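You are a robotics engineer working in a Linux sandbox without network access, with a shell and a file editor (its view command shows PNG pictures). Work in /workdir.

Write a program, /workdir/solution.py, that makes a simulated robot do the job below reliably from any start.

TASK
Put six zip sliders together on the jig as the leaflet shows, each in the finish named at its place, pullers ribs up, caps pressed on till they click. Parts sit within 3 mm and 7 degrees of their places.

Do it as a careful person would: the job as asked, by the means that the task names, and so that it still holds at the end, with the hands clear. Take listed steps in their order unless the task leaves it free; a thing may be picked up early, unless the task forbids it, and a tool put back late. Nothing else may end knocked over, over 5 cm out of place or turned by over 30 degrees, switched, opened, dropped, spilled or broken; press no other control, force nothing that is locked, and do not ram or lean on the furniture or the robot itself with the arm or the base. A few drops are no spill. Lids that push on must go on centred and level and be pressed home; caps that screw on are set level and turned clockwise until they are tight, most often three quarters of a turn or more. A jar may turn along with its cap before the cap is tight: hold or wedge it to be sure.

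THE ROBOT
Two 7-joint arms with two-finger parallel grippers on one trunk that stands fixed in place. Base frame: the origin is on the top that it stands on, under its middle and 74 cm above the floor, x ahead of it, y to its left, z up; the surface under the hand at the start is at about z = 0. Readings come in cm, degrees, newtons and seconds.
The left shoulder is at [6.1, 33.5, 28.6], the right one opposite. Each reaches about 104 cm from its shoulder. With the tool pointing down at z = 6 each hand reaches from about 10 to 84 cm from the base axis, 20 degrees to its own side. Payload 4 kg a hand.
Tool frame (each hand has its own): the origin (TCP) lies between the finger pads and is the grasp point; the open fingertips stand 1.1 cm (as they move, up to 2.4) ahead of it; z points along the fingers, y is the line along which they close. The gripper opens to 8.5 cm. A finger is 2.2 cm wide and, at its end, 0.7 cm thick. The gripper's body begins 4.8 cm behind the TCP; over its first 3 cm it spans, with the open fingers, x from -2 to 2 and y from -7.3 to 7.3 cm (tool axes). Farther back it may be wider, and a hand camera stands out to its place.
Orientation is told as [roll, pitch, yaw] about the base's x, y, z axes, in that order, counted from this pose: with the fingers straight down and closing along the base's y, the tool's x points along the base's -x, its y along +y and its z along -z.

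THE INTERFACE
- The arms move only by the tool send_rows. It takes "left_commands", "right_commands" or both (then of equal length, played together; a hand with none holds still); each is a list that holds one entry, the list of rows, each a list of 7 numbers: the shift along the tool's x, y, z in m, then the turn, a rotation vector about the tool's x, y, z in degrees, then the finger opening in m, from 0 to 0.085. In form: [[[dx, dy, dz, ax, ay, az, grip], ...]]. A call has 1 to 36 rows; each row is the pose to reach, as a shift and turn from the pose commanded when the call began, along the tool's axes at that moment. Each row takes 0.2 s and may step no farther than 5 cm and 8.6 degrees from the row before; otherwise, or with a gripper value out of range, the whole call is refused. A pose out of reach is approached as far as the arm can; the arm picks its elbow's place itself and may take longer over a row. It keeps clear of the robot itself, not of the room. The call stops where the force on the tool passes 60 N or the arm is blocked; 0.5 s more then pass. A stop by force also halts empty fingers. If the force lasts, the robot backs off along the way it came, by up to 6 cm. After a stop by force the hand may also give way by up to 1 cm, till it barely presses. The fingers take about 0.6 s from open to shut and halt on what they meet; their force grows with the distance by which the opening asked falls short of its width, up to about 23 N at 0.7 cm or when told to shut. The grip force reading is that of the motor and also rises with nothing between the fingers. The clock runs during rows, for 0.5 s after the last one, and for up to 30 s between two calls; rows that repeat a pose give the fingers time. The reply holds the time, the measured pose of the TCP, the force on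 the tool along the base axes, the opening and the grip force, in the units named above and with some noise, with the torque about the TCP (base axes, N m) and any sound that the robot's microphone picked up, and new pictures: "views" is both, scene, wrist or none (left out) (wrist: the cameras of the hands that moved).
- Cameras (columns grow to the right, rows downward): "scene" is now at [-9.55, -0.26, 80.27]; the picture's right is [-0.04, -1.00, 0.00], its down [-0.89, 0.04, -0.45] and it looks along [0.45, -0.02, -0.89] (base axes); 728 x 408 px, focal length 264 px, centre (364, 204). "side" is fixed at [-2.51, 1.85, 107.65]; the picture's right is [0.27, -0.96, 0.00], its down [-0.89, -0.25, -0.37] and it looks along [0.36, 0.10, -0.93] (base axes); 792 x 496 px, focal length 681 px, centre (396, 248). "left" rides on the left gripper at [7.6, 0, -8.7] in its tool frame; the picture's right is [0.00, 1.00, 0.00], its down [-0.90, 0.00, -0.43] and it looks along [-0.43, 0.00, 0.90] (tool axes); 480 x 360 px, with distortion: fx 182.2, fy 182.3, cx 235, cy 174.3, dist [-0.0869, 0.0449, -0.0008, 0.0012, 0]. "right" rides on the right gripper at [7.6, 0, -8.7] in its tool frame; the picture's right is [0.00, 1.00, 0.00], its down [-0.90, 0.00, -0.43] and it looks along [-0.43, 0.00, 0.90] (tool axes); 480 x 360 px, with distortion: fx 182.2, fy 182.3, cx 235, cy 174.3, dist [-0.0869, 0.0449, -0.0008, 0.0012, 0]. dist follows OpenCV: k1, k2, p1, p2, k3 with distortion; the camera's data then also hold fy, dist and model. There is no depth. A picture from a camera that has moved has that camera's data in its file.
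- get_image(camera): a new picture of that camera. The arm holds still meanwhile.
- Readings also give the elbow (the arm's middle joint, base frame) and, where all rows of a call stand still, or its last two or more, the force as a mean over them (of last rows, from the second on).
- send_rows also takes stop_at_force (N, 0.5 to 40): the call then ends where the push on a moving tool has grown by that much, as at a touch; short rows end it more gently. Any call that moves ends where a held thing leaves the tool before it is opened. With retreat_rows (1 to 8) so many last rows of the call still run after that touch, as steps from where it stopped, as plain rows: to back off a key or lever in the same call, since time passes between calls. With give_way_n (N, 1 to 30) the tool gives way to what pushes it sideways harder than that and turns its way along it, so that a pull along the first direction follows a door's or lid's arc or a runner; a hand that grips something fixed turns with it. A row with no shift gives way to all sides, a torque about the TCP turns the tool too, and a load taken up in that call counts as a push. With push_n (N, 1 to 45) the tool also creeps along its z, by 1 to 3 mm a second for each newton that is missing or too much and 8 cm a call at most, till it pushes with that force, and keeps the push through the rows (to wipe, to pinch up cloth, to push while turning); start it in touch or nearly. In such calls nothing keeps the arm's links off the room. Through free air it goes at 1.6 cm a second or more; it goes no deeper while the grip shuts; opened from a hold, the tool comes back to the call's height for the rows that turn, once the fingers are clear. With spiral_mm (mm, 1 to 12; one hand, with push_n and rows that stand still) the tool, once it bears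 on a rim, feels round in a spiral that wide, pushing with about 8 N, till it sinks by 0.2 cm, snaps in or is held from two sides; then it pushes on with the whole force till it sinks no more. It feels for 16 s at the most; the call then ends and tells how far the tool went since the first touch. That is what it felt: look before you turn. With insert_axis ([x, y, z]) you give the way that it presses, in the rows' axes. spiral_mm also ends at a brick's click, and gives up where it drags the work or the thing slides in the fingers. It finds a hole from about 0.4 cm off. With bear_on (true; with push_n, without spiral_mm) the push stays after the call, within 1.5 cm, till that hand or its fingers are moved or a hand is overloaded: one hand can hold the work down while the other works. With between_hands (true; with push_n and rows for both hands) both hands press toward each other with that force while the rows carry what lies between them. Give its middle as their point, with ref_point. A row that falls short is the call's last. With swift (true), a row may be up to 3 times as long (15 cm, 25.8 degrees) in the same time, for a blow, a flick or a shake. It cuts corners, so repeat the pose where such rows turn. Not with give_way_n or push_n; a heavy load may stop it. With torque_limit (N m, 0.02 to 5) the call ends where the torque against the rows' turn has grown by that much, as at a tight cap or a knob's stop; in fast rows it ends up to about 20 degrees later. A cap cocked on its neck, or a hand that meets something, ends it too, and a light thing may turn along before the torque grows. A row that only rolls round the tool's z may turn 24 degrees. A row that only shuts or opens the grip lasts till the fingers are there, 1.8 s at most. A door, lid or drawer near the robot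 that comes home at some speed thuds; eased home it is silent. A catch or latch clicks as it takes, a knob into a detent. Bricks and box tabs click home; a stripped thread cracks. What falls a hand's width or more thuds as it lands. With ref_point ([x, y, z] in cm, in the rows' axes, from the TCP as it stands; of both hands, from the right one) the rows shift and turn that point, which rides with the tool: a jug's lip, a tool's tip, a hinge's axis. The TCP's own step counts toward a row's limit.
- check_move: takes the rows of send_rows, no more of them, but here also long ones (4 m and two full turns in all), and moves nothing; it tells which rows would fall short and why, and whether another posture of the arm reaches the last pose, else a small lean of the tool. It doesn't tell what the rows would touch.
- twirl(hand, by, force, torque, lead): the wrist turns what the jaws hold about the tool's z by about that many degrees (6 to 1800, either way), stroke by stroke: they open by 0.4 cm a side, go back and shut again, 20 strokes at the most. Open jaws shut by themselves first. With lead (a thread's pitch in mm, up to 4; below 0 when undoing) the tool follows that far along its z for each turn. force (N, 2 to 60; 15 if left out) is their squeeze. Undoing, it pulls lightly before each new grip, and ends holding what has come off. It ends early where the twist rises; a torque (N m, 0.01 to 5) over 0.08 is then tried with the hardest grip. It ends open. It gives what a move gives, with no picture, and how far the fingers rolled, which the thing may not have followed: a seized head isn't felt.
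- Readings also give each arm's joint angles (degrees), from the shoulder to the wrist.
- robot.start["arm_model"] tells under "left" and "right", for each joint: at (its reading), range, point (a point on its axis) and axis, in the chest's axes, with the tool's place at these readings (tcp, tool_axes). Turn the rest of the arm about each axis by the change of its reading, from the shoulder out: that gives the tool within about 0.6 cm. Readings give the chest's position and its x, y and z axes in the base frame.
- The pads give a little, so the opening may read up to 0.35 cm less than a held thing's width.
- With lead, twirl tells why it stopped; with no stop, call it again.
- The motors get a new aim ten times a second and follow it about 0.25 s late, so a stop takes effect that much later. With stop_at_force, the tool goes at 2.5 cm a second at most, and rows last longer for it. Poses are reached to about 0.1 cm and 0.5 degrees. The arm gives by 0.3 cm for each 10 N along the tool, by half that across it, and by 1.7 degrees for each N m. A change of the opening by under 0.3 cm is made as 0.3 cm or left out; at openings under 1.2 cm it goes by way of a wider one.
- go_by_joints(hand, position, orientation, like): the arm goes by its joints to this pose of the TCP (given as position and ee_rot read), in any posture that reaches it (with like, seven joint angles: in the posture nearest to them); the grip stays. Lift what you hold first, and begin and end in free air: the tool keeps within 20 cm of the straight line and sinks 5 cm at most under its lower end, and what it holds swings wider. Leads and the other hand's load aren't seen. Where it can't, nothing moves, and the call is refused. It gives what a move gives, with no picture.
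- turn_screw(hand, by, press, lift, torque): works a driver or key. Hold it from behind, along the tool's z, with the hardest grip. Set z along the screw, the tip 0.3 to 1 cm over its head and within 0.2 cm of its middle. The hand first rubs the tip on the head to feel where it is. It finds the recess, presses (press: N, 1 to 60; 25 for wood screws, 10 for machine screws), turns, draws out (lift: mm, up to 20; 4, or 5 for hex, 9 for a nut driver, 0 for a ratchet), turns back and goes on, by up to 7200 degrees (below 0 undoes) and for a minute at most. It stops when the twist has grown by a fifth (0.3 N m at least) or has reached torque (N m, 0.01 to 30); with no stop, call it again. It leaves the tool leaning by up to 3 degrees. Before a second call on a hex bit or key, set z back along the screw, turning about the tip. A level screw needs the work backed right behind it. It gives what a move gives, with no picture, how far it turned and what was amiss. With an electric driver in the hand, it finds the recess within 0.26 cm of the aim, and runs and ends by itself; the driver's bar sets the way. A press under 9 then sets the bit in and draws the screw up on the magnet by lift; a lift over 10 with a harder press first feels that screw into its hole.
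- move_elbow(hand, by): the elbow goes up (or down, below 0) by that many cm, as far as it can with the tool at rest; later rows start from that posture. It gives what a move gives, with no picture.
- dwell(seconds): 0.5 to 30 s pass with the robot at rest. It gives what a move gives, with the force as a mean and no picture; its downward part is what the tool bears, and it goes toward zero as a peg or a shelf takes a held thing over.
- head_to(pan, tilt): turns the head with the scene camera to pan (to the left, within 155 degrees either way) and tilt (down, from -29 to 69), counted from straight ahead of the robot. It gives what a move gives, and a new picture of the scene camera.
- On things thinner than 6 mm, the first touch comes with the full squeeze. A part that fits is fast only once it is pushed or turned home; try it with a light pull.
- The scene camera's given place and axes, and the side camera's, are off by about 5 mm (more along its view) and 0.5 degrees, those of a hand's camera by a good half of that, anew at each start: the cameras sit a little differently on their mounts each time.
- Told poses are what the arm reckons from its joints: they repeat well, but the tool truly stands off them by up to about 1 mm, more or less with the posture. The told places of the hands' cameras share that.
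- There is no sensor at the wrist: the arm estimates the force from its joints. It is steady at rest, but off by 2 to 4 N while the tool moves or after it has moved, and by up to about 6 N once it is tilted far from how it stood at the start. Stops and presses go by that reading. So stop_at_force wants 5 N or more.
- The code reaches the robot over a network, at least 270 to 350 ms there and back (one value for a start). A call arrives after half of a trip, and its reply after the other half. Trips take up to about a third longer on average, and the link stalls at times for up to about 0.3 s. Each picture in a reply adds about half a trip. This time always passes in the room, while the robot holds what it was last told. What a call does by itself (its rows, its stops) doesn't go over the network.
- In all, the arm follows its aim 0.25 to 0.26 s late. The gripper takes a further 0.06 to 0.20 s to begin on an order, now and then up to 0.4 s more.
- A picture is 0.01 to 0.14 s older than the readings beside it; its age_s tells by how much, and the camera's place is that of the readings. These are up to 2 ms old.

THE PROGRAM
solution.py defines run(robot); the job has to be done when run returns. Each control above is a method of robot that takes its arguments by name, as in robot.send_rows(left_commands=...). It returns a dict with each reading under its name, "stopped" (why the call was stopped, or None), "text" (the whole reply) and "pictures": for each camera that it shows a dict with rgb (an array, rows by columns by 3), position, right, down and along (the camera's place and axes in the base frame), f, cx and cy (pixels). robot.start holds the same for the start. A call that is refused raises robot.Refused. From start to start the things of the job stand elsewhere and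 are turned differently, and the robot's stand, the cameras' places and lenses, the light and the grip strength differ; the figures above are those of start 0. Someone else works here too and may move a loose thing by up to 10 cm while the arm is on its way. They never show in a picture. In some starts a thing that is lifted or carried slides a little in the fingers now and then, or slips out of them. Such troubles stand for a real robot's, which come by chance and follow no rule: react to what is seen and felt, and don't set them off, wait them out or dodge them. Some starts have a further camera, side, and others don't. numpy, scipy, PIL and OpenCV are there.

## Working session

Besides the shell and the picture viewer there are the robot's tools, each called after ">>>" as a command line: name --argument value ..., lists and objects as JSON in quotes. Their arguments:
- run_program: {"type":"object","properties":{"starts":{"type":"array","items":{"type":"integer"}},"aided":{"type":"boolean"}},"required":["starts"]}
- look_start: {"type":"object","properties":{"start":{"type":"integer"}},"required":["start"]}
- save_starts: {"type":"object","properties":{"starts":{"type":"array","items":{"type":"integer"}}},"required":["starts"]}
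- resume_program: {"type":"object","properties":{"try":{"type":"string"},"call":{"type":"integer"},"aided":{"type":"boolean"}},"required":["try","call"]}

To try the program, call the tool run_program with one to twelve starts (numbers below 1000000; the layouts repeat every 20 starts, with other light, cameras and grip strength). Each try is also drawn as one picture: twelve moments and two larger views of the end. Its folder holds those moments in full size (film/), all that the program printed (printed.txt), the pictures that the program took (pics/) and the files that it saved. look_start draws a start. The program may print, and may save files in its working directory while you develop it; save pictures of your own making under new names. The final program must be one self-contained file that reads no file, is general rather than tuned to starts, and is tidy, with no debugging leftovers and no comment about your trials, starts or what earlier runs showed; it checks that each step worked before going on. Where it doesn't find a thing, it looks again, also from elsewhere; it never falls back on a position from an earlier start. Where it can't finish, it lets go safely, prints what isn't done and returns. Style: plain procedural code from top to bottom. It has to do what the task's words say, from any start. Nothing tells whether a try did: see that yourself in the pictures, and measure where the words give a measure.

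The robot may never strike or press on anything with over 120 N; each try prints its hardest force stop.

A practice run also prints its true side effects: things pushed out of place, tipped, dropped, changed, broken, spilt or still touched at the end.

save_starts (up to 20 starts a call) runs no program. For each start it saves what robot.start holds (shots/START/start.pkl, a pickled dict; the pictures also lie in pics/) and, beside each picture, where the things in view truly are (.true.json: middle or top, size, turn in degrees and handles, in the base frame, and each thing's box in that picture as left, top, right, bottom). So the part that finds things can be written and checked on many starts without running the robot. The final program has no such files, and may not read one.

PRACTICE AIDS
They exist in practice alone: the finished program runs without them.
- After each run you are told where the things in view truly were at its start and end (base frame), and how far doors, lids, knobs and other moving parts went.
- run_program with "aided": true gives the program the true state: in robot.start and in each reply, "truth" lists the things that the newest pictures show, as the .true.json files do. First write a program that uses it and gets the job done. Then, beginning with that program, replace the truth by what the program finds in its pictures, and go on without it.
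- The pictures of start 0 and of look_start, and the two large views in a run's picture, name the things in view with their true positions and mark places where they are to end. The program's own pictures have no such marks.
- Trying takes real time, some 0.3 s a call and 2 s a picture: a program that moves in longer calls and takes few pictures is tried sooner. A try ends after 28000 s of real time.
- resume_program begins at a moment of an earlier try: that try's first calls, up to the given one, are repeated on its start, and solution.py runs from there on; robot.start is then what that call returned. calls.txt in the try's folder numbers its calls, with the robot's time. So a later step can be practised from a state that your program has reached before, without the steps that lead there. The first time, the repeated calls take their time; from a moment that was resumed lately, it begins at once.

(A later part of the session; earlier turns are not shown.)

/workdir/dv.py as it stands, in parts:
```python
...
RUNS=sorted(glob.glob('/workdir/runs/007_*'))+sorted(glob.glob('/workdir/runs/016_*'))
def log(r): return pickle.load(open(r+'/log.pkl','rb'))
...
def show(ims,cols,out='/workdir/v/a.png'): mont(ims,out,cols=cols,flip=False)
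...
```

```bash
cd /workdir && cat src/b_see.py src/c_find.py
```

```text
# ---------------------------------------------------------------- pictures

def project(view, points):
    local = undo(view.pose, points)
    return local[..., :2] / np.maximum(local[..., 2:], 0.5) * view.focal + view.centre


def paint(view, mask, points, value):
    """Fills the outline that these points have in the picture."""
    hull = cv2.convexHull(np.round(8 * project(view, points)).astype(np.int32))
    cv2.fillConvexPoly(mask, hull, value, shift=3)


def sample(image, pixels):
    pixels = pixels.astype(np.float32)
    values = cv2.remap(image, pixels.reshape(-1, pixels.shape[-2], 2), None, cv2.INTER_LINEAR)
    return values.reshape(pixels.shape[:-1] + image.shape[2:])


def gradients(image):
    return [cv2.Scharr(image, -1, dx, 1 - dx) / 32 for dx in (1, 0)]


def make_view(picture, tool, mount, opening):
    """A hand camera's picture without distortion, with its gradients and the part that the hand leaves free."""
    view = SimpleNamespace(tool=tool, pose=tool @ mount, focal=picture["f"], centre=np.array([picture["cx"], picture["cy"]]))
    lens = np.array([[picture["f"], 0, picture["cx"]], [0, picture["fy"], picture["cy"]], [0, 0, 1]])
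    straight = lens.copy()
    straight[1, 1] = picture["f"]
    size = picture["rgb"].shape[1::-1]
    source = cv2.initUndistortRectifyMap(lens, np.array(picture["dist"]), None, straight, size, cv2.CV_32FC2)[0]
    view.rgb = cv2.remap(picture["rgb"], source, None, cv2.INTER_CUBIC, borderMode=cv2.BORDER_REPLICATE)
    mix = np.array([[0.33, 0.34, 0.33], [0.7, -0.7, 0.0], [0.45, 0.45, -0.9]], np.float32)
    view.image = cv2.GaussianBlur(view.rgb.astype(np.float32) @ mix.T, (0, 0), 0.7)
    view.du, view.dv = gradients(view.image)
    view.grain = 2.0 + 3.0 * np.median(np.linalg.norm(view.du, axis=2))
    view.free = ((source > 3) & (source < np.array(size) - 4)).all(2).astype(np.float32)
    tip, half = tip_depth(opening), opening / 2
    blocks = [box_corners((-3.9, 3.9), (-7.5, 7.5), (-9.5, -7.0)), box_corners((-2.1, 2.1), (-7.5, 7.5), (-7.0, -4.6))]
    for side in (-1, 1):
        blocks += [box_corners((-1.2, 1.2), (side * (half - 0.1), side * (half + 0.9)), (tip - 3.9, tip + 0.1)),
                   box_corners((-1.0, 1.0), (side * (half + 0.7), side * (half + 1.7)), (tip - 3.9, tip - 0.6)),
                   np.vstack([box_corners((-1.6, 1.6), (side * half, side * (half + 3.4)), [tip - 3.2]),
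                              box_corners((-2.1, 2.1), (side * 0.4, side * 7.6), [-5.5])])]
    for block in blocks:
        paint(view, view.free, apply(tool, block), 0)
    return view


# ---------------------------------------------------------------- fitting shapes to pictures

def in_sight(shape, pose, view, hides):
    """The edge points of a shape that a view shows, with what each one counts for."""
    points, eye = apply(pose, shape.points), view.pose[:3, 3]
    pixels = project(view, points)
    free = np.flatnonzero(sample(view.free, pixels) > 0.9)
    toward = unit(eye - points[free])[:, None] * np.geomspace(0.12, 4.0, 22)[:, None]
    local = toward @ pose[:3, :3]
    clear = ~inside(shape, shape.points[free, None] + local).any(1)
    clear[clear] = ~hides(points[free[clear], None] + toward[clear])
    seen = free[clear]
    outline = ~inside(shape, shape.points[seen, None] - local[clear, 1:]).any(1)
    strokes = project(view, points[seen] + shape.tangents[seen] @ pose[:3, :3].T) - pixels[seen]
    lengths, ways = np.linalg.norm(strokes, axis=1), unit(strokes)
    gaps = pixels[seen, None] - pixels[seen]
    along = np.abs((gaps * ways[:, None]).sum(2))
    across = np.abs(gaps[..., 0] * ways[:, None, 1] - gaps[..., 1] * ways[:, None, 0])
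    crowd = np.clip(1 - along / np.maximum(lengths, 0.1), 0, 1) * np.exp(-(across / 1.6) ** 2) * (ways @ ways.T) ** 4
    return SimpleNamespace(seen=seen, weights=lengths / np.maximum(crowd.sum(1), 1), outline=outline,
                           normals=ways[:, ::-1] * (1, -1))


def nearest_edges(view, pixels, normals, reach):
    """For each point, the offset along its normal of the picture's best edge, and how good that edge is (0 to 1)."""
    offsets = np.arange(-2.4 * reach - 0.6, 2.4 * reach + 0.9, 0.6)
    spots = pixels[:, None] + offsets[:, None] * normals[:, None]
    du, dv = sample(view.du, spots), sample(view.dv, spots)
    nu, nv = normals[:, 0, None, None], normals[:, 1, None, None]
    across, along = np.linalg.norm(du * nu + dv * nv, axis=2), np.linalg.norm(du * nv - dv * nu, axis=2)
    left, mid, right = across[:, :-2], across[:, 1:-1], across[:, 2:]
    where = offsets[1:-1] + 0.3 * np.clip((right - left) / np.maximum(2 * mid - left - right, 1e-6), -1, 1)
    strength = np.maximum(mid - 0.8 * along[:, 1:-1], 0) * (mid >= left) * (mid >= right)
    merit = strength / (strength + view.grain) * np.exp(-0.5 * (where / reach) ** 2)
    best = np.arange(len(merit)), merit.argmax(1)
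    return where[best], merit[best]


def motion(arms):
    """How points move with a shift (cm) and a turn (degrees) about the place that their arms start from."""
    spins = np.radians(np.cross(np.eye(3), arms[:, None])).transpose(0, 2, 1)
    return np.concatenate([np.broadcast_to(np.eye(3), spins.shape), spins], axis=2)


def fit(shape, pose, views, slack, hides, reaches=(3.0, 2.0, 1.4, 1.0, 0.8), floor=None):
    """Moves a shape till its edges lie on those of the pictures.

    slack: how far it may go along and about the base's axes. floor: heights that it has to rest on.
    Gives its pose, a score to compare with other fits, and for each view the share of its outline that was found.
    """
    stiffness, moved = np.diag(1 / np.square(slack)), np.zeros(6)
    for reach in reaches:
        sights = [(view, in_sight(shape, pose, view, hides)) for view in views]
        for _ in range(2):
            middle = apply(pose, shape.middle)
            matrix, pull = stiffness.copy(), -stiffness @ moved
            for view, sight in sights:
                if len(sight.seen):
                    points = apply(pose, shape.points[sight.seen])
                    pixels = project(view, points)
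                    offsets, merit = nearest_edges(view, pixels, sight.normals, reach)
                    slope = np.column_stack([sight.normals, -((pixels - view.centre) * sight.normals).sum(1) / view.focal])
                    slope = slope @ view.pose[:3, :3].T * view.focal / undo(view.pose, points)[:, 2:]
                    rows = np.einsum("ni,nij->nj", slope, motion(points - middle))
                    weighted = rows.T * sight.weights * merit ** 2 * 0.5 / reach
                    matrix, pull = matrix + weighted @ rows, pull + weighted @ offsets
            if floor:
                points = apply(pose, shape.points)
                gaps = points[:, 2] - floor(points)
                row = motion(points[[gaps.argmin()]] - middle)[0, 2]
                matrix, pull = matrix + 60 * np.outer(row, row), pull - 60 * row * np.clip(gaps.min(), -0.3, 0.3)
            step = np.linalg.solve(matrix, pull)
            pose = frame(middle + step[:3], turn(*step[3:])) @ frame(-middle) @ pose
            moved += step
    score, shares = 0.0, []
    for view in views:
        sight = in_sight(shape, pose, view, hides)
        if not sight.outline.any():
            shares.append(0.0)
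            continue
        merit = nearest_edges(view, project(view, apply(pose, shape.points[sight.seen])), sight.normals, 0.9)[1]
        scale = np.linalg.norm(apply(pose, shape.middle) - view.pose[:3, 3]) / view.focal
        score += scale * sight.weights @ (merit - np.where(sight.outline, 0.3, 0.15))
        shares.append(np.average(merit[sight.outline], weights=sight.weights[sight.outline] + 1e-6))
    return SimpleNamespace(pose=pose, score=score, shares=shares)


def nothing(rays):
    return np.zeros(len(rays), bool)


# ---------------------------------------------------------------- the camera, the jig and its labels

def find_mount(pictures):
    """Where a camera truly sits on its hand, from the open pads in its pictures."""
    views = [make_view(picture, np.eye(4), frame(CAMERA_AT, CAMERA_AXES), 8.5) for picture in pictures]
    for view in views:
        view.free[:] = 1
    fits = [fit(open_pads(), frame(start), views, (0.5, 0.5, 0.5, 0.01, 0.01, 0.01), nothing, (4, 2, 1.2, 0.8))
            for start in [(0, 0, 0), (0.3, 0, 0.2), (-0.3, 0, -0.2), (0, 0.3, 0), (0, -0.3, 0)]]
    return frame(CAMERA_AT - max(fits, key=lambda found: found.score).pose[:3, 3], CAMERA_AXES)


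def grid(xs, ys, z):
    return np.stack(np.broadcast_arrays(xs[:, None], ys, z), axis=-1)


def overhead(views, images, masks, points):
    """The weighted mean of what the views show at these points, and the weight behind it."""
    total, weight = 0.0, 0.0
    for view, image, mask in zip(views, images, masks):
        pixels = project(view, points)
        sight = view.pose[:3, 3] - points
        share = (sample(mask, pixels) > 0.9) * (sight[..., 2] / np.linalg.norm(sight, axis=-1)) ** 3
        total, weight = total + share * sample(image, pixels), weight + share
    return (total / np.maximum(weight, 1e-6)).astype(np.float32), weight


def find_jig(views):
    """The jig's pose, from its blue plate and its holders; None if it isn't seen."""
    points = grid(np.arange(8, 64, 0.2), np.arange(-55, 55, 0.2), PLATE_TOP)
    blues = [(-view.image[..., 2] > 0.22 * view.image[..., 0] + 3).astype(np.float32) for view in views]
    blue = overhead(views, blues, [view.free for view in views], points)[0] > 0.6
    outlines = cv2.findContours(blue.astype(np.uint8), cv2.RETR_EXTERNAL, cv2.CHAIN_APPROX_SIMPLE)[0]
    if not outlines:
        return None
    corners = cv2.boxPoints(cv2.minAreaRect(max(outlines, key=cv2.contourArea)))[:, ::-1] * 0.2 + points[0, 0, :2]
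    short = min(corners[1] - corners[0], corners[2] - corners[1], key=np.linalg.norm)
    pose = frame((*corners.mean(0), PLATE_TOP), turn(z=heading(short * np.sign(short[0])))) @ frame((-np.mean(PLATE[:2]), 0, 0))
    views = [view for view in views if apart(view.pose[:3, 3], pose[:3, 3]) < 32]
    found = fit(JIG, pose, views, (1, 1, 0.05, 0.01, 0.01, 2), nothing)
    return found.pose if max(found.shares) > 0.4 else None


def standard(patch):
    """Lettering cut to its bounds, at one size, with mean 0 and length 1."""
    rows, columns = np.flatnonzero(patch.mean(1) > 0.3 * patch.mean(1).max()), np.flatnonzero(patch.max(0) > 0.45 * patch.max())
    patch = cv2.resize(patch[rows[0]:rows[-1] + 1, columns[0]:columns[-1] + 1], (72, 16), interpolation=cv2.INTER_AREA)
    patch = cv2.GaussianBlur(patch, (0, 0), 1.0)
    return unit((patch - cv2.GaussianBlur(patch, (0, 0), 4.0)).ravel())


def read_label(jig, views, y):
    """The finish named in front of the holder at y."""
    points = apply(jig, grid(np.arange(-6.9, -9.2, -0.04), y + np.arange(2.7, -2.7, -0.04), 0.0))
    patch = overhead(views, [view.image[..., 0].copy() for view in views], [view.free for view in views], points)[0]
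    seen = standard(np.maximum(patch - np.median(patch), 0))
    likeness = {}
    for word in ("gold", "silver", "black"):
        canvas = cv2.putText(np.zeros((90, 330), np.uint8), word.upper(), (10, 70), cv2.FONT_HERSHEY_SIMPLEX, 2.4, 255, 9)
        likeness[word] = seen @ standard(canvas.astype(np.float32))
    return likeness


# ---------------------------------------------------------------- the lie of the land

def level(jig, points, margin=0.0):
    """Height of the table, the board or the plate at these points."""
    x, y, _ = np.moveaxis(undo(jig, points), -1, 0)
    height = np.zeros(x.shape)
    for (x0, x1, y0, y1), top in ((BOARD, BOARD_TOP), (PLATE, PLATE_TOP)):
        height[(x > x0 - margin) & (x < x1 + margin) & (y > y0 - margin) & (y < y1 + margin)] = top
    return height


def bare_ground(job, view):
    """Mask of the pixels where only flat ground or a loose part can be."""
    mask = view.free.copy()
    eye = undo(job.jig, view.pose[:3, 3])
    blocks = [box_corners((-2.5, 2.2), (y - 0.95, y + 0.95), (0, 0.9)) for y in HOLDER_YS]
    blocks += [box_corners((2.0, 3.8), (y - 1.4, y + 1.4), (0, 1.7)) for y in HOLDER_YS]
    blocks += [box_corners((x0 - 0.1, x1 + 0.1), (y0 - 0.2, y1 + 0.2), (-1, -0.1)) for x0, x1, y0, y1 in RAILS]
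    blocks += [box_corners((PLATE[0], -7.2), PLATE[2:], [0]), box_corners((18.6, 40), (-22, 22), [-1.9])]
    for (x0, x1, y0, y1), zs in ((BOARD, (-1.9, -1)), (PLATE, (-1, 0))):
        blocks += [box_corners((x - 0.1, x + 0.1), (y0, y1), zs) for x, faces in ((x0, eye[0] < x0), (x1, eye[0] > x1)) if faces]
        blocks += [box_corners((x0, x1), (y - 0.1, y + 0.1), zs) for y, faces in ((y0, eye[1] < y0), (y1, eye[1] > y1)) if faces]
    for block in blocks:
        paint(view, mask, apply(job.jig, block), 0)
    return mask


def oddness(view):
    """How much each pixel differs from the ground around it (0 to 1); shadows count for little."""
    near = np.log(cv2.GaussianBlur(view.rgb, (0, 0), 0.8) + np.float32(12))
    change = near - np.log(cv2.medianBlur(view.rgb, 35) + np.float32(12))
    light = change.mean(2)
    tint = np.linalg.norm(change - light[..., None], axis=2)
    return np.clip(np.hypot(tint / 0.22, np.maximum(light / 0.35, -light / 0.7)), 0, 1) ** 2


def odd_map(job, views):
    points = grid(np.arange(11.5, 60, 0.2), np.arange(-56, 56, 0.2), 0.0)
    points[..., 2] = level(job.jig, points, 0.3) + 0.7
    odd, weight = overhead(views, [oddness(view) for view in views], [bare_ground(job, view) for view in views], points)
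    return points, odd * np.clip(weight / 0.3, 0, 1).astype(np.float32)
```

```bash
cd /workdir && cat dv.py t4.py t5.py m1.py m2.py e0.py e6.py
```

```text
"""dev helpers on top of the src pieces"""
import os,glob,pickle,time,sys
os.environ['OMP_NUM_THREADS']='1';os.environ['OPENBLAS_NUM_THREADS']='1'
for _f in sorted(glob.glob('/workdir/src/[a-y]_*.py')): exec(compile(open(_f).read(),_f,'exec'))
from mont import mont
cv2.setNumThreads(1)
RUNS=sorted(glob.glob('/workdir/runs/007_*'))+sorted(glob.glob('/workdir/runs/016_*'))
def log(r): return pickle.load(open(r+'/log.pkl','rb'))
NOMINAL=frame(CAMERA_AT,CAMERA_AXES)
def overlay(view,items,centre=None,half=(42,42),s=4,text='',hides=None,gamma=.75):
    if centre is None: centre=apply(items[0][1],items[0][0].middle)
    u=np.clip(project(view,centre).round().astype(int),half,np.array([480,360])-half); o=u-half
    im=view.rgb[o[1]:u[1]+half[1],o[0]:u[0]+half[0],::-1]
    im=cv2.resize(np.ascontiguousarray(im),None,fx=s,fy=s,interpolation=cv2.INTER_CUBIC); im=(255*(im/255.)**gamma).astype(np.uint8)
    for shape,pose in items:
        g=in_sight(shape,pose,view,hides or nothing)
        for i,ol in zip(g.seen,g.outline):
            a,b=[((project(view,apply(pose,shape.points[i]+k*shape.tangents[i]))-o+.5)*s-.5)*16 for k in(-.25,.25)]
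            cv2.line(im,tuple(a.astype(int).tolist()),tuple(b.astype(int).tolist()),(255,0,255) if ol else (255,255,0),1,cv2.LINE_AA,4)
    im=np.ascontiguousarray(im[::-1,::-1])
    for k,t in enumerate(text.split('\n')): cv2.putText(im,t,(2,12+13*k),0,0.42,(0,0,255),1,cv2.LINE_AA)
    return im
def show(ims,cols,out='/workdir/v/a.png'): mont(ims,out,cols=cols,flip=False)
np.set_printoptions(precision=2,suppress=True,linewidth=200)
from dv import *
J={};ims=[]
for r in RUNS:
    L=log(r); t=time.time()
    M={h:find_mount([e['cam'] for e in L if e['tag']=='survey' and e['hand']==h][:2]) for h in HANDS}
    V=[make_view(e['cam'],e['tool'],M[e['hand']],e['width']) for e in L if e['tag']=='survey']
    jig=find_jig(V)
    W=[make_view(e['cam'],e['tool'],M[e['hand']],e['width']) for e in L if e['tag']=='jig']
    out=[]
    for ws in (W[:4],W[4:]):
        f=fit(JIG,jig,ws,(1,1,.5,.3,.3,2),nothing); out+=[f.pose[:3,3]-L[-1]['jig'][:3,3],Rotation.from_matrix(f.pose[:3,:3]).as_rotvec(degrees=True)]
    print(r[-7:],jig[:3,3]-L[-1]['jig'][:3,3],round(heading(jig[:,0]),2),*out,round(time.time()-t,1))
    J[r]=(M,jig)
    lab=[read_label(jig,[V[2],V[6]],y) for y in HOLDER_YS]
    print('    ',[(max(l,key=l.get),round(float(np.diff(sorted(l.values()))[-1]),2)) for l in lab])
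pickle.dump(J,open('jigs.pkl','wb'))
show([overlay(W[k],[(JIG,f.pose)],half=(200,90),s=3) for k in (4,7)],1)
from dv import *
H=solid([slab for y in HOLDER_YS for slab in holder_slabs(y)], 0.25)
def line(a,b):
    l=along_line(np.array(a,float),np.array(b,float),.4)
    return SimpleNamespace(points=l,tangents=np.gradient(l,axis=0),middle=l.mean(0),low=np.zeros(3),filled=np.zeros((1,1,1),bool))
MM={}
for r in RUNS:
    L=log(r)
    M={h:find_mount([e['cam'] for e in L if e['tag']=='survey' and e['hand']==h][:2]) for h in HANDS}; MM[r]=M
    W=[make_view(e['cam'],e['tool'],M[e['hand']],e['width']) for e in L if e['tag']=='jig']
    out=[]
    for ws in (W[:4],W[4:]):
        f=fit(H,L[-1]['jig'],ws,(1,1,.5,.01,.01,2),nothing); out+=[f.pose[:3,3]-L[-1]['jig'][:3,3],round(heading(f.pose[:,0]),2),np.mean(f.shares).round(2)]
    print(r[-7:],*out)
    if r.endswith('start9'): ims=[overlay(W[k],[(JIG,f.pose)],half=(200,75),s=4) for k in (4,7)]
pickle.dump(MM,open('mounts.pkl','wb'))
show(ims,1)
import numpy as np, cv2, pickle, time
from types import SimpleNamespace
from scipy.spatial.transform import Rotation
DOWN = np.diag([-1.0, 1.0, -1.0])
def frame(position=(0, 0, 0), axes=np.eye(3)):
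    pose = np.eye(4); pose[:3, :3], pose[:3, 3] = axes, position
    return pose
def turn(x=0.0, y=0.0, z=0.0):
    return Rotation.from_rotvec([x, y, z], degrees=True).as_matrix()
def hand_at(position, yaw, pitch=0.0, roll=0.0):
    return frame(position, turn(z=yaw) @ turn(y=pitch) @ turn(x=roll) @ DOWN)
def wrap(a): return (a + 180.0) % 360.0 - 180.0
def tool_pose(job, hand):
    return frame(job.now[hand + "_position"], Rotation.from_euler("xyz", job.now[hand + "_ee_rot"], degrees=True).as_matrix() @ DOWN)
def yaw_and_lean(pose):
    axis = np.cross([0, 0, -1], pose[:3, 2]); sine = np.linalg.norm(axis)
    lean = axis * np.degrees(np.arctan2(sine, -pose[2, 2])) / max(sine, 1e-9)
    upright = turn(*-lean) @ pose[:3, :3] @ DOWN
    return np.degrees(np.arctan2(upright[1, 0], upright[0, 0])), lean
def wrist_roll(job, hand, pose):
    out = pose[:3, 3] - 31 * pose[:3, 2] - job.shoulder[hand]
    return wrap(yaw_and_lean(pose)[0] - np.degrees(np.arctan2(out[1], out[0])) - 180)
def path(job, hand, goals, step=4.5, turn_step=7.5):
    at = job.aim[hand]; joints = job.now[hand + "_joint angles"]
    felt = job.roll_sign[hand] * (joints[4] + joints[6])
    roll = felt + wrap(wrist_roll(job, hand, at) - felt)
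    poses = []
    for goal in goals:
        (yaw0, lean0), (yaw1, lean1) = yaw_and_lean(at), yaw_and_lean(goal)
        by = wrap(yaw1 - yaw0); end = wrist_roll(job, hand, goal)
        if abs(by) > 30:
            by = end - roll + wrap(by - (end - roll))
        roll = roll + by + wrap(end - roll - by)
        n = int(np.ceil(max(np.linalg.norm(goal[:3, 3] - at[:3, 3]) / step, (abs(by) + np.linalg.norm(lean1 - lean0)) / turn_step, 1e-6)))
        for s in np.arange(1, n + 1) / n:
            poses.append(frame(at[:3, 3] + s * (goal[:3, 3] - at[:3, 3]), turn(*(lean0 + s * (lean1 - lean0))) @ turn(z=yaw0 + s * by) @ DOWN))
        at = goal
    return poses
def as_rows(origin, poses, grip):
    rows = []
    for pose in poses:
        local = np.linalg.inv(origin) @ pose
        rows.append([float(v) for v in (*local[:3, 3] / 100, *Rotation.from_matrix(local[:3, :3]).as_rotvec(degrees=True), grip / 100)])
    return rows
def move(job, hand, goals, grip=None, hold=0, step=4.5, views=None, **options):
    if grip is not None: job.grip[hand] = grip
    poses = path(job, hand, goals, step) or [job.aim[hand]]
    poses += poses[-1:] * hold
    while poses:
        part, poses = poses[:22], poses[22:]
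        if views and not poses: options['views'] = views
        job.now = job.robot.send_rows(**{hand + "_commands": [as_rows(job.aim[hand], part, job.grip[hand])]}, **options)
        job.aim[hand] = part[-1]
        if job.now["stopped"] or "out of reach" in job.now["text"] or "push_n" in options:
            job.aim[hand] = tool_pose(job, hand)
            return False
    return True
def shifted(pose, x=0.0, y=0.0, z=0.0):
    return frame((x, y, z)) @ pose
def begin(robot):
    job = SimpleNamespace(robot=robot, now=robot.start, aim={}, grip={}, shoulder={}, roll_sign={}, log=[])
    for hand in ("left", "right"):
        arm = robot.start["arm_model"][hand]
        job.aim[hand] = tool_pose(job, hand); job.grip[hand] = 8.5
        job.shoulder[hand] = np.add(arm["point"][1], robot.start["chest position"])
        job.roll_sign[hand] = -np.sign(np.dot(arm["axis"][6], np.array(arm["tool_axes"])[2]))
    return job
def show(job, h, tag=''):
    r = job.now
    print(tag, r['time'], r[h + '_position'], r[h + '_ee_rot'], 'F', r[h + '_contact_force'], 'w', r[h + '_grip_width'], r[h + '_grasp_force'], 'q', np.round(r[h+'_joint angles']).astype(int).tolist(), 'e', np.round(r[h+'_elbow']).astype(int).tolist(), [l[:130] for l in r['text'].split('\n') if not l.startswith(('left_','right_','time','chest','head','left joints','right joints'))] or '')
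def snap(job, h, goals, tag='', grip=None):
    move(job, h, goals, grip=grip, hold=3, views='wrist')
    job.log.append(dict(tag=tag, hand=h, tool=tool_pose(job, h), width=job.now[h + '_grip_width'], cam=job.now['pictures'][h], truth=job.now.get('truth')))
def dump(job):
    pickle.dump(job.log, open('log.pkl', 'wb'))
def apply(pose, points):
    return np.asarray(points, float) @ pose[:3, :3].T + pose[:3, 3]
def tip_depth(opening):
    return np.sqrt(5.7 ** 2 - (opening / 2 - 0.63) ** 2) - 3.285
def hand_balls(opening):
    balls = [(0, 0, z, 4.6) for z in (-9.5, -14, -19, -25, -31)] + [(7.6, 0, -9.5, 2.8), (6, 0, -13.5, 2.8)]
    for side in (-1, 1):
        balls += [(0, side * (opening / 2 + 1.2), -2.0, 1.6), (0, side * (opening / 4 + 3.4), -5.5, 2.1), (4, 2 * side, -17.5, 4.0)]
    return np.array(balls)
def room_for(job, hand, pose, opening):
    """Least clearance (cm) of the hand at this pose, the arm's reach included."""
    balls = hand_balls(opening)
    centres, radii = apply(pose, balls[:, :3]), balls[:, 3]
    reach = np.linalg.norm(pose[:3, 3] - 31 * pose[:3, 2] - job.shoulder[hand])
    gaps = [reach - 24.5, 71.5 - reach]
    for (x, y, _), radius in [(s, 5.5) for s in job.shoulder.values()] + [((0, 0, 0), 8.0)]:
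        gaps.append(np.min(np.hypot(centres[:, 0] - x, centres[:, 1] - y) - radii - radius))
    x, y, z = apply(np.linalg.inv(job.jig), centres).T
    gaps.append(np.min(np.maximum.reduce([0.858 * (19.1 - x) + 0.513 * (z + 1.2), np.abs(y) - 21.5, z - 25.5]) - radii))
    return min(gaps)
def raised(pose, opening):
    corners = [(x, y, tip_depth(opening)) for x in (-1.1, 1.1) for y in (-opening / 2 - 0.8, opening / 2 + 0.8)]
    return shifted(pose, z=max(0.0, 5.3 - apply(pose, corners)[:, 2].min()))
def route(job, hand, goal, opening):
    first, last = raised(job.aim[hand], opening), raised(goal, opening)
    options = [[]]
    side = np.sign(job.shoulder[hand][1])
    for z in (8.0, 16.0):
        for x, y in ((36, 26), (34, 12), (30, 0), (40, 38), (28, 12)):
            for end in (last, first):
                options.append([frame((x, side * y, z), end[:3, :3])])
    hub = hand_at((36, side * 26, 16), 180)
    options.append([frame(hub[:3, 3], first[:3, :3]), frame(hub[:3, 3], last[:3, :3])])
    need = min(0.8, room_for(job, hand, first, opening), room_for(job, hand, last, opening)) - 0.05
    for via in options:
        goals = [first, *via, last, goal]
        if all(room_for(job, hand, pose, opening) > need for pose in path(job, hand, goals[:-1])):
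            return goals
    return goals
def look_poses(job, hand, point, at=(5.0, 0.0, 7.0)):
    out = np.asarray(point) - job.shoulder[hand]
    across = np.cross([0, 0, 1], out); across /= np.linalg.norm(across)
    ranked = []
    for lean in (0, 10, 20, 30, 40):
        for yaw in range(0, 360, 20):
            axes = turn(*(across * lean)) @ turn(z=yaw) @ DOWN
            pose = raised(frame(point - axes @ at, axes), 8.5)
            roll = abs(wrist_roll(job, hand, pose))
            if roll < 125 and room_for(job, hand, pose, 8.5) > 1.2:
                sight = point - apply(pose, (7.6, 0, -8.7))
                slant = np.degrees(np.arccos(-sight[2] / np.linalg.norm(sight)))
                ranked.append((lean + slant + roll / 10, len(ranked), pose))
    return [pose for *_, pose in sorted(ranked)]
def tr(job,name,near):
    T=[t for t in job.now.get('truth',[]) if name in t['name']]
    if not T: return None
    t=min(T,key=lambda t:np.linalg.norm(np.subtract(t['centre'][:2],near[:2])))
    return t['name'],t['centre'],t['yaw'],t['tilt']
def sh(job,h,tag):
    r=job.now
    print(tag, r[h + '_position'], 'F', r[h + '_contact_force'], 'w', r[h + '_grip_width'], r[h + '_grasp_force'], [l[:160] for l in r['text'].split('\n') if not l.startswith(('left_','right_','time','chest','head','left joints','right joints'))] or '')
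def corner_grip(point,yaw,pitch,width):
    R=hand_at((0,0,0),yaw,pitch)[:3,:3]
    c=min(([s*1.1,0,tip_depth(width)] for s in(-1,1)),key=lambda c:(R@c)[2])
    return frame(np.array(point)-R@c,R)
def fetch(job,h,name,near,grasp,opening,over):
    """grasp: tool pose in the part's frame (origin: bottom centre)"""
    half={'body':.84,'cap':.42,'puller':.14}[name.split()[-1]]
    c=np.array(near,float); G=None
    for k in range(6):
        snap(job,h,[shifted(job.aim[h],z=max(0,7.5-job.aim[h][2,3])),shifted(G,z=3) if G is not None else hand_at([c[0],c[1],9],180)],'pre',grip=opening)
        _,c,yaw,tilt=tr(job,name,c); yaw+=90
        if 'cap' in name: yaw=(yaw+90)%180-90
        zb=min((0,.9,1.8,1.9),key=lambda z:abs(z+half-c[2]))
        G2=frame([c[0],c[1],zb],turn(z=yaw))@grasp
        if G is None or np.linalg.norm(G2-G)>0.3: G=G2; continue
        move(job,h,[G],hold=2); move(job,h,[G],grip=0,hold=4); sh(job,h,'shut')
        if job.now[h+'_grip_width']>0.5 and move(job,h,[shifted(G,z=7.5-G[2,3]),shifted(over,z=7.5-over[2,3]),over],hold=2): return True
        sh(job,h,'lost')
def first_slider(job,cx,py,body,puller,park,name='gold'):
    h='left'
    g=hand_at([1.5,0,2.56],180); P=frame([cx-1.7,py,1.9])@g
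    fetch(job,h,name+' slider body',body,g,3.6,shifted(P,x=-3,z=.3))
    move(job,h,[shifted(P,x=-3.0,z=-0.1),shifted(P,x=0.2,z=-0.1)],step=0.4,hold=2); sh(job,h,'in')
    move(job,h,[shifted(P,z=-0.05)],hold=1); move(job,h,[shifted(P,z=-0.05)],grip=3.0,hold=2)
    g=corner_grip([0.85,0,-0.35],180,-15,1.7); P=frame([cx+0.925,py,3.0])@g
    fetch(job,h,name+' slider puller',puller,g,3.0,shifted(P,z=.9))
    move(job,h,[shifted(P,z=0.05)],step=.3,hold=3); sh(job,h,'set')
    move(job,h,[shifted(P,z=0.05)],grip=2.8,hold=2)
    snap(job,h,[shifted(P,z=2),hand_at([cx-6,py,6.5],180)],'after'); print(tr(job,name+' slider puller',P[:3,3]),tr(job,name+' slider body',P[:3,3]))
    move(job,h,[hand_at([36,30,20],180),park[h]])
def run(robot):
    job=begin(robot)
    P=[t['centre'] for t in robot.start['truth'] if 'puller' in t['name']]
    cx=P[0][0]-11.7; cy=max(p[1] for p in P)-13.1
    job.jig=frame([cx,cy,1.9])
    park={'left':hand_at([36,48,28],200),'right':hand_at([36,-48,28],160)}
    for h in park: move(job,h,[shifted(job.aim[h],z=3),park[h]])
    things=[]
    def odd(h,tag):
        t=job.now['text']
        if 'out of reach' in t or 'leant' in t or job.now['stopped'] or False: print(tag,job.now[h+'_position'],job.now['stopped'],'out of reach' in t,'leant' in t)
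    for h,sg in (('left',1),('right',-1)):
        for x,y in ((42,38),(21,38),(21,13),(42,13)):
            snap(job,h,[hand_at([x,sg*y,20],180)],'survey'); odd(h,'survey')
            for t in job.now['truth']:
                if 'slider' in t['name'] and not any(np.linalg.norm(np.subtract(t['centre'],u['centre']))<0.5 for u in things): things.append(t)
        for x,y,z in ((1,6,13),(-2,-6,12),(-3,3,6.5),(3,-3,7)):
            snap(job,h,[hand_at([cx+x,cy+y,z],180+4*np.sign(y))],'jig'); odd(h,'jig')
        move(job,h,[hand_at([36,sg*26,20],180),park[h]])
    for h,sg,kind in (('left',1,'body'),('right',-1,'cap')):
        for t in [t for t in things if kind in t['name']]:
            p=np.array(t['centre'])
            L=look_poses(job,h,p)
            if not L: print('no look',t); continue
            snap(job,h,route(job,h,L[0],8.5),('look',t),grip=8.5); odd(h,'look %s'%p)
            best=[]
            for end in (0,90):
              for yaw in (t['yaw']+90+end,t['yaw']+270+end):
                for pitch in (0,12,-12,24,-24,36,-36):
                    R=hand_at((0,0,0),yaw,pitch)[:3,:3]; G=frame(p-R@[0,0,2.2],R); pre=raised(G@frame([0,0,-3.5]),4)
                    roll=abs(wrist_roll(job,h,G))
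                    if roll<140 and min(room_for(job,h,G,4),room_for(job,h,pre,4))>0.8: best.append((abs(pitch)+end/5+roll/50,len(best),pre,pitch,end))
            if not best: print('no grasp',t); continue
            _,_,pre,pitch,end=min(best)
            snap(job,h,route(job,h,pre,8.5),('pre',t),grip=4.5); odd(h,'pre %s %s %s'%(p,pitch,end))
            for d in ((-6.5,0,0),(0,5,0),(0,-5,0),(3,0,0)):
                Q=shifted(pre,*(pre[:3,:3]@d*[1,1,0]))
                if room_for(job,h,Q,4.5)>0.8:
                    snap(job,h,[Q],('side',t)); odd(h,'side %s'%p); break
        move(job,h,route(job,h,park[h],8.5),8.5); odd(h,'park')
    job.log.append(dict(tag='things',things=things,jig=job.jig,start={k:v for k,v in robot.start.items() if k!='pictures'}))
    print(len(things),'things')
    dump(job)
```

View /workdir/start0/pics/000_side.png

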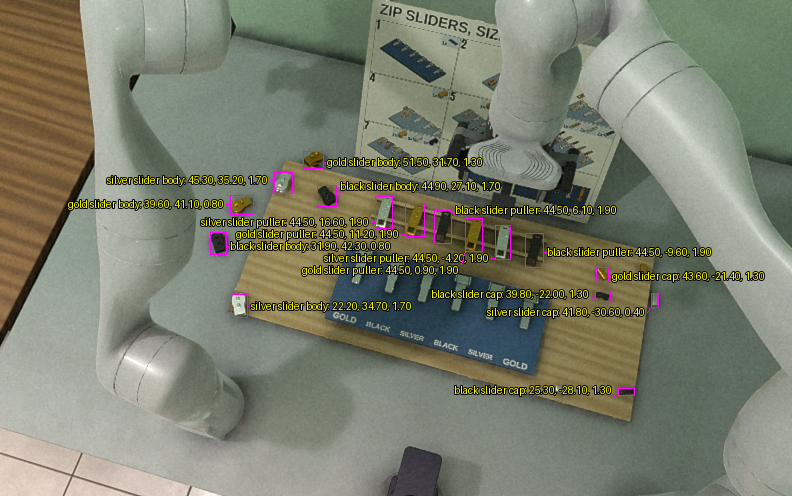

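```bash
cd /workdir && cat mont.py lv.py && python -c "
from dv import *
L=log(RUNS[3])
print(RUNS[3])
show([np.ascontiguousarray(e['cam']['rgb'][::-1,::-1,::-1]) for e in L if e['tag']=='survey'],3)
for t in L[-1]['things']: print(t['name'],t['centre'],t['yaw'],t['tilt'])
print(L[-1]['jig'][:3,3])
"
```

```text
import sys,cv2,numpy as np,glob
def mont(files,out,cols=3,scale=1.0,flip=True,crop=None,gamma=1.0):
    ims=[]
    for f in files:
        im=cv2.imread(f) if isinstance(f,str) else f
        if crop: im=im[crop[1]:crop[3],crop[0]:crop[2]]
        if flip: im=im[::-1,::-1]
        im=cv2.resize(im,None,fx=scale,fy=scale,interpolation=cv2.INTER_CUBIC if scale>1 else cv2.INTER_AREA)
        if gamma!=1: im=(255*(im/255.)**gamma).astype(np.uint8)
        im=np.ascontiguousarray(im)
        if isinstance(f,str): cv2.putText(im,f.split('/')[-1][:-4],(3,14),0,0.5,(0,0,255),1)
        ims.append(im)
    H=max(i.shape[0] for i in ims);W=max(i.shape[1] for i in ims)
    ims=[cv2.copyMakeBorder(i,0,H-i.shape[0],0,W-i.shape[1],0) for i in ims]
    while len(ims)%cols: ims.append(np.zeros_like(ims[0]))
    cv2.imwrite(out,np.vstack([np.hstack(ims[r:r+cols]) for r in range(0,len(ims),cols)]))
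import sys,pickle,numpy as np,cv2
from mont import mont
L=[e for e in pickle.load(open(sys.argv[1]+'/log.pkl','rb')) if 'cam' in e]
sel=eval(sys.argv[2]) if len(sys.argv)>2 else range(len(L))
crop=eval(sys.argv[3]) if len(sys.argv)>3 else (140,90,340,280)
sc=float(sys.argv[4]) if len(sys.argv)>4 else 2
cols=int(sys.argv[5]) if len(sys.argv)>5 else 4
ims=[]
for i in sel:
    im=L[i]['cam']['rgb'][crop[1]:crop[3],crop[0]:crop[2],::-1][::-1,::-1]
    im=cv2.resize(np.ascontiguousarray(im),None,fx=sc,fy=sc,interpolation=cv2.INTER_CUBIC)
    im=(255*(im/255.)**0.75).astype(np.uint8)
    t=L[i]['tag']; cv2.putText(im,'%d %s'%(i,t if isinstance(t,str) else t[0]),(3,16),0,0.55,(0,0,255),2)
    ims.append(im)
mont(ims,'v/a.png',cols=cols,flip=False)
/workdir/runs/016_start23
gold slider body [42.3, 33.6, 1.7] -172.0 0
gold slider puller [44.5, 11.2, 1.9] -93.0 0
black slider body [26.0, 41.2, 0.8] -98.0 0
black slider puller [44.5, -9.6, 1.9] -92.0 0
silver slider body [20.4, 35.4, 1.5] 137.0 26
silver slider puller [44.5, 16.6, 1.9] -88.0 0
black slider body [19.4, 13.1, 1.3] 69.0 16
black slider puller [44.5, 6.1, 1.9] -89.0 0
silver slider body [25.8, 25.1, 1.7] -175.0 0
silver slider puller [44.5, -4.2, 1.9] -87.0 0
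gold slider body [37.0, 37.9, 1.3] -69.0 29
gold slider puller [44.5, 0.9, 1.9] -91.0 0
gold slider cap [42.2, -20.0, 1.3] 15.0 0
black slider cap [29.2, -29.1, 1.3] 97.0 0
silver slider cap [32.7, -22.2, 1.3] -57.0 0
black slider cap [34.5, -19.1, 1.3] -79.0 0
[32.8  3.5  1.9]
```

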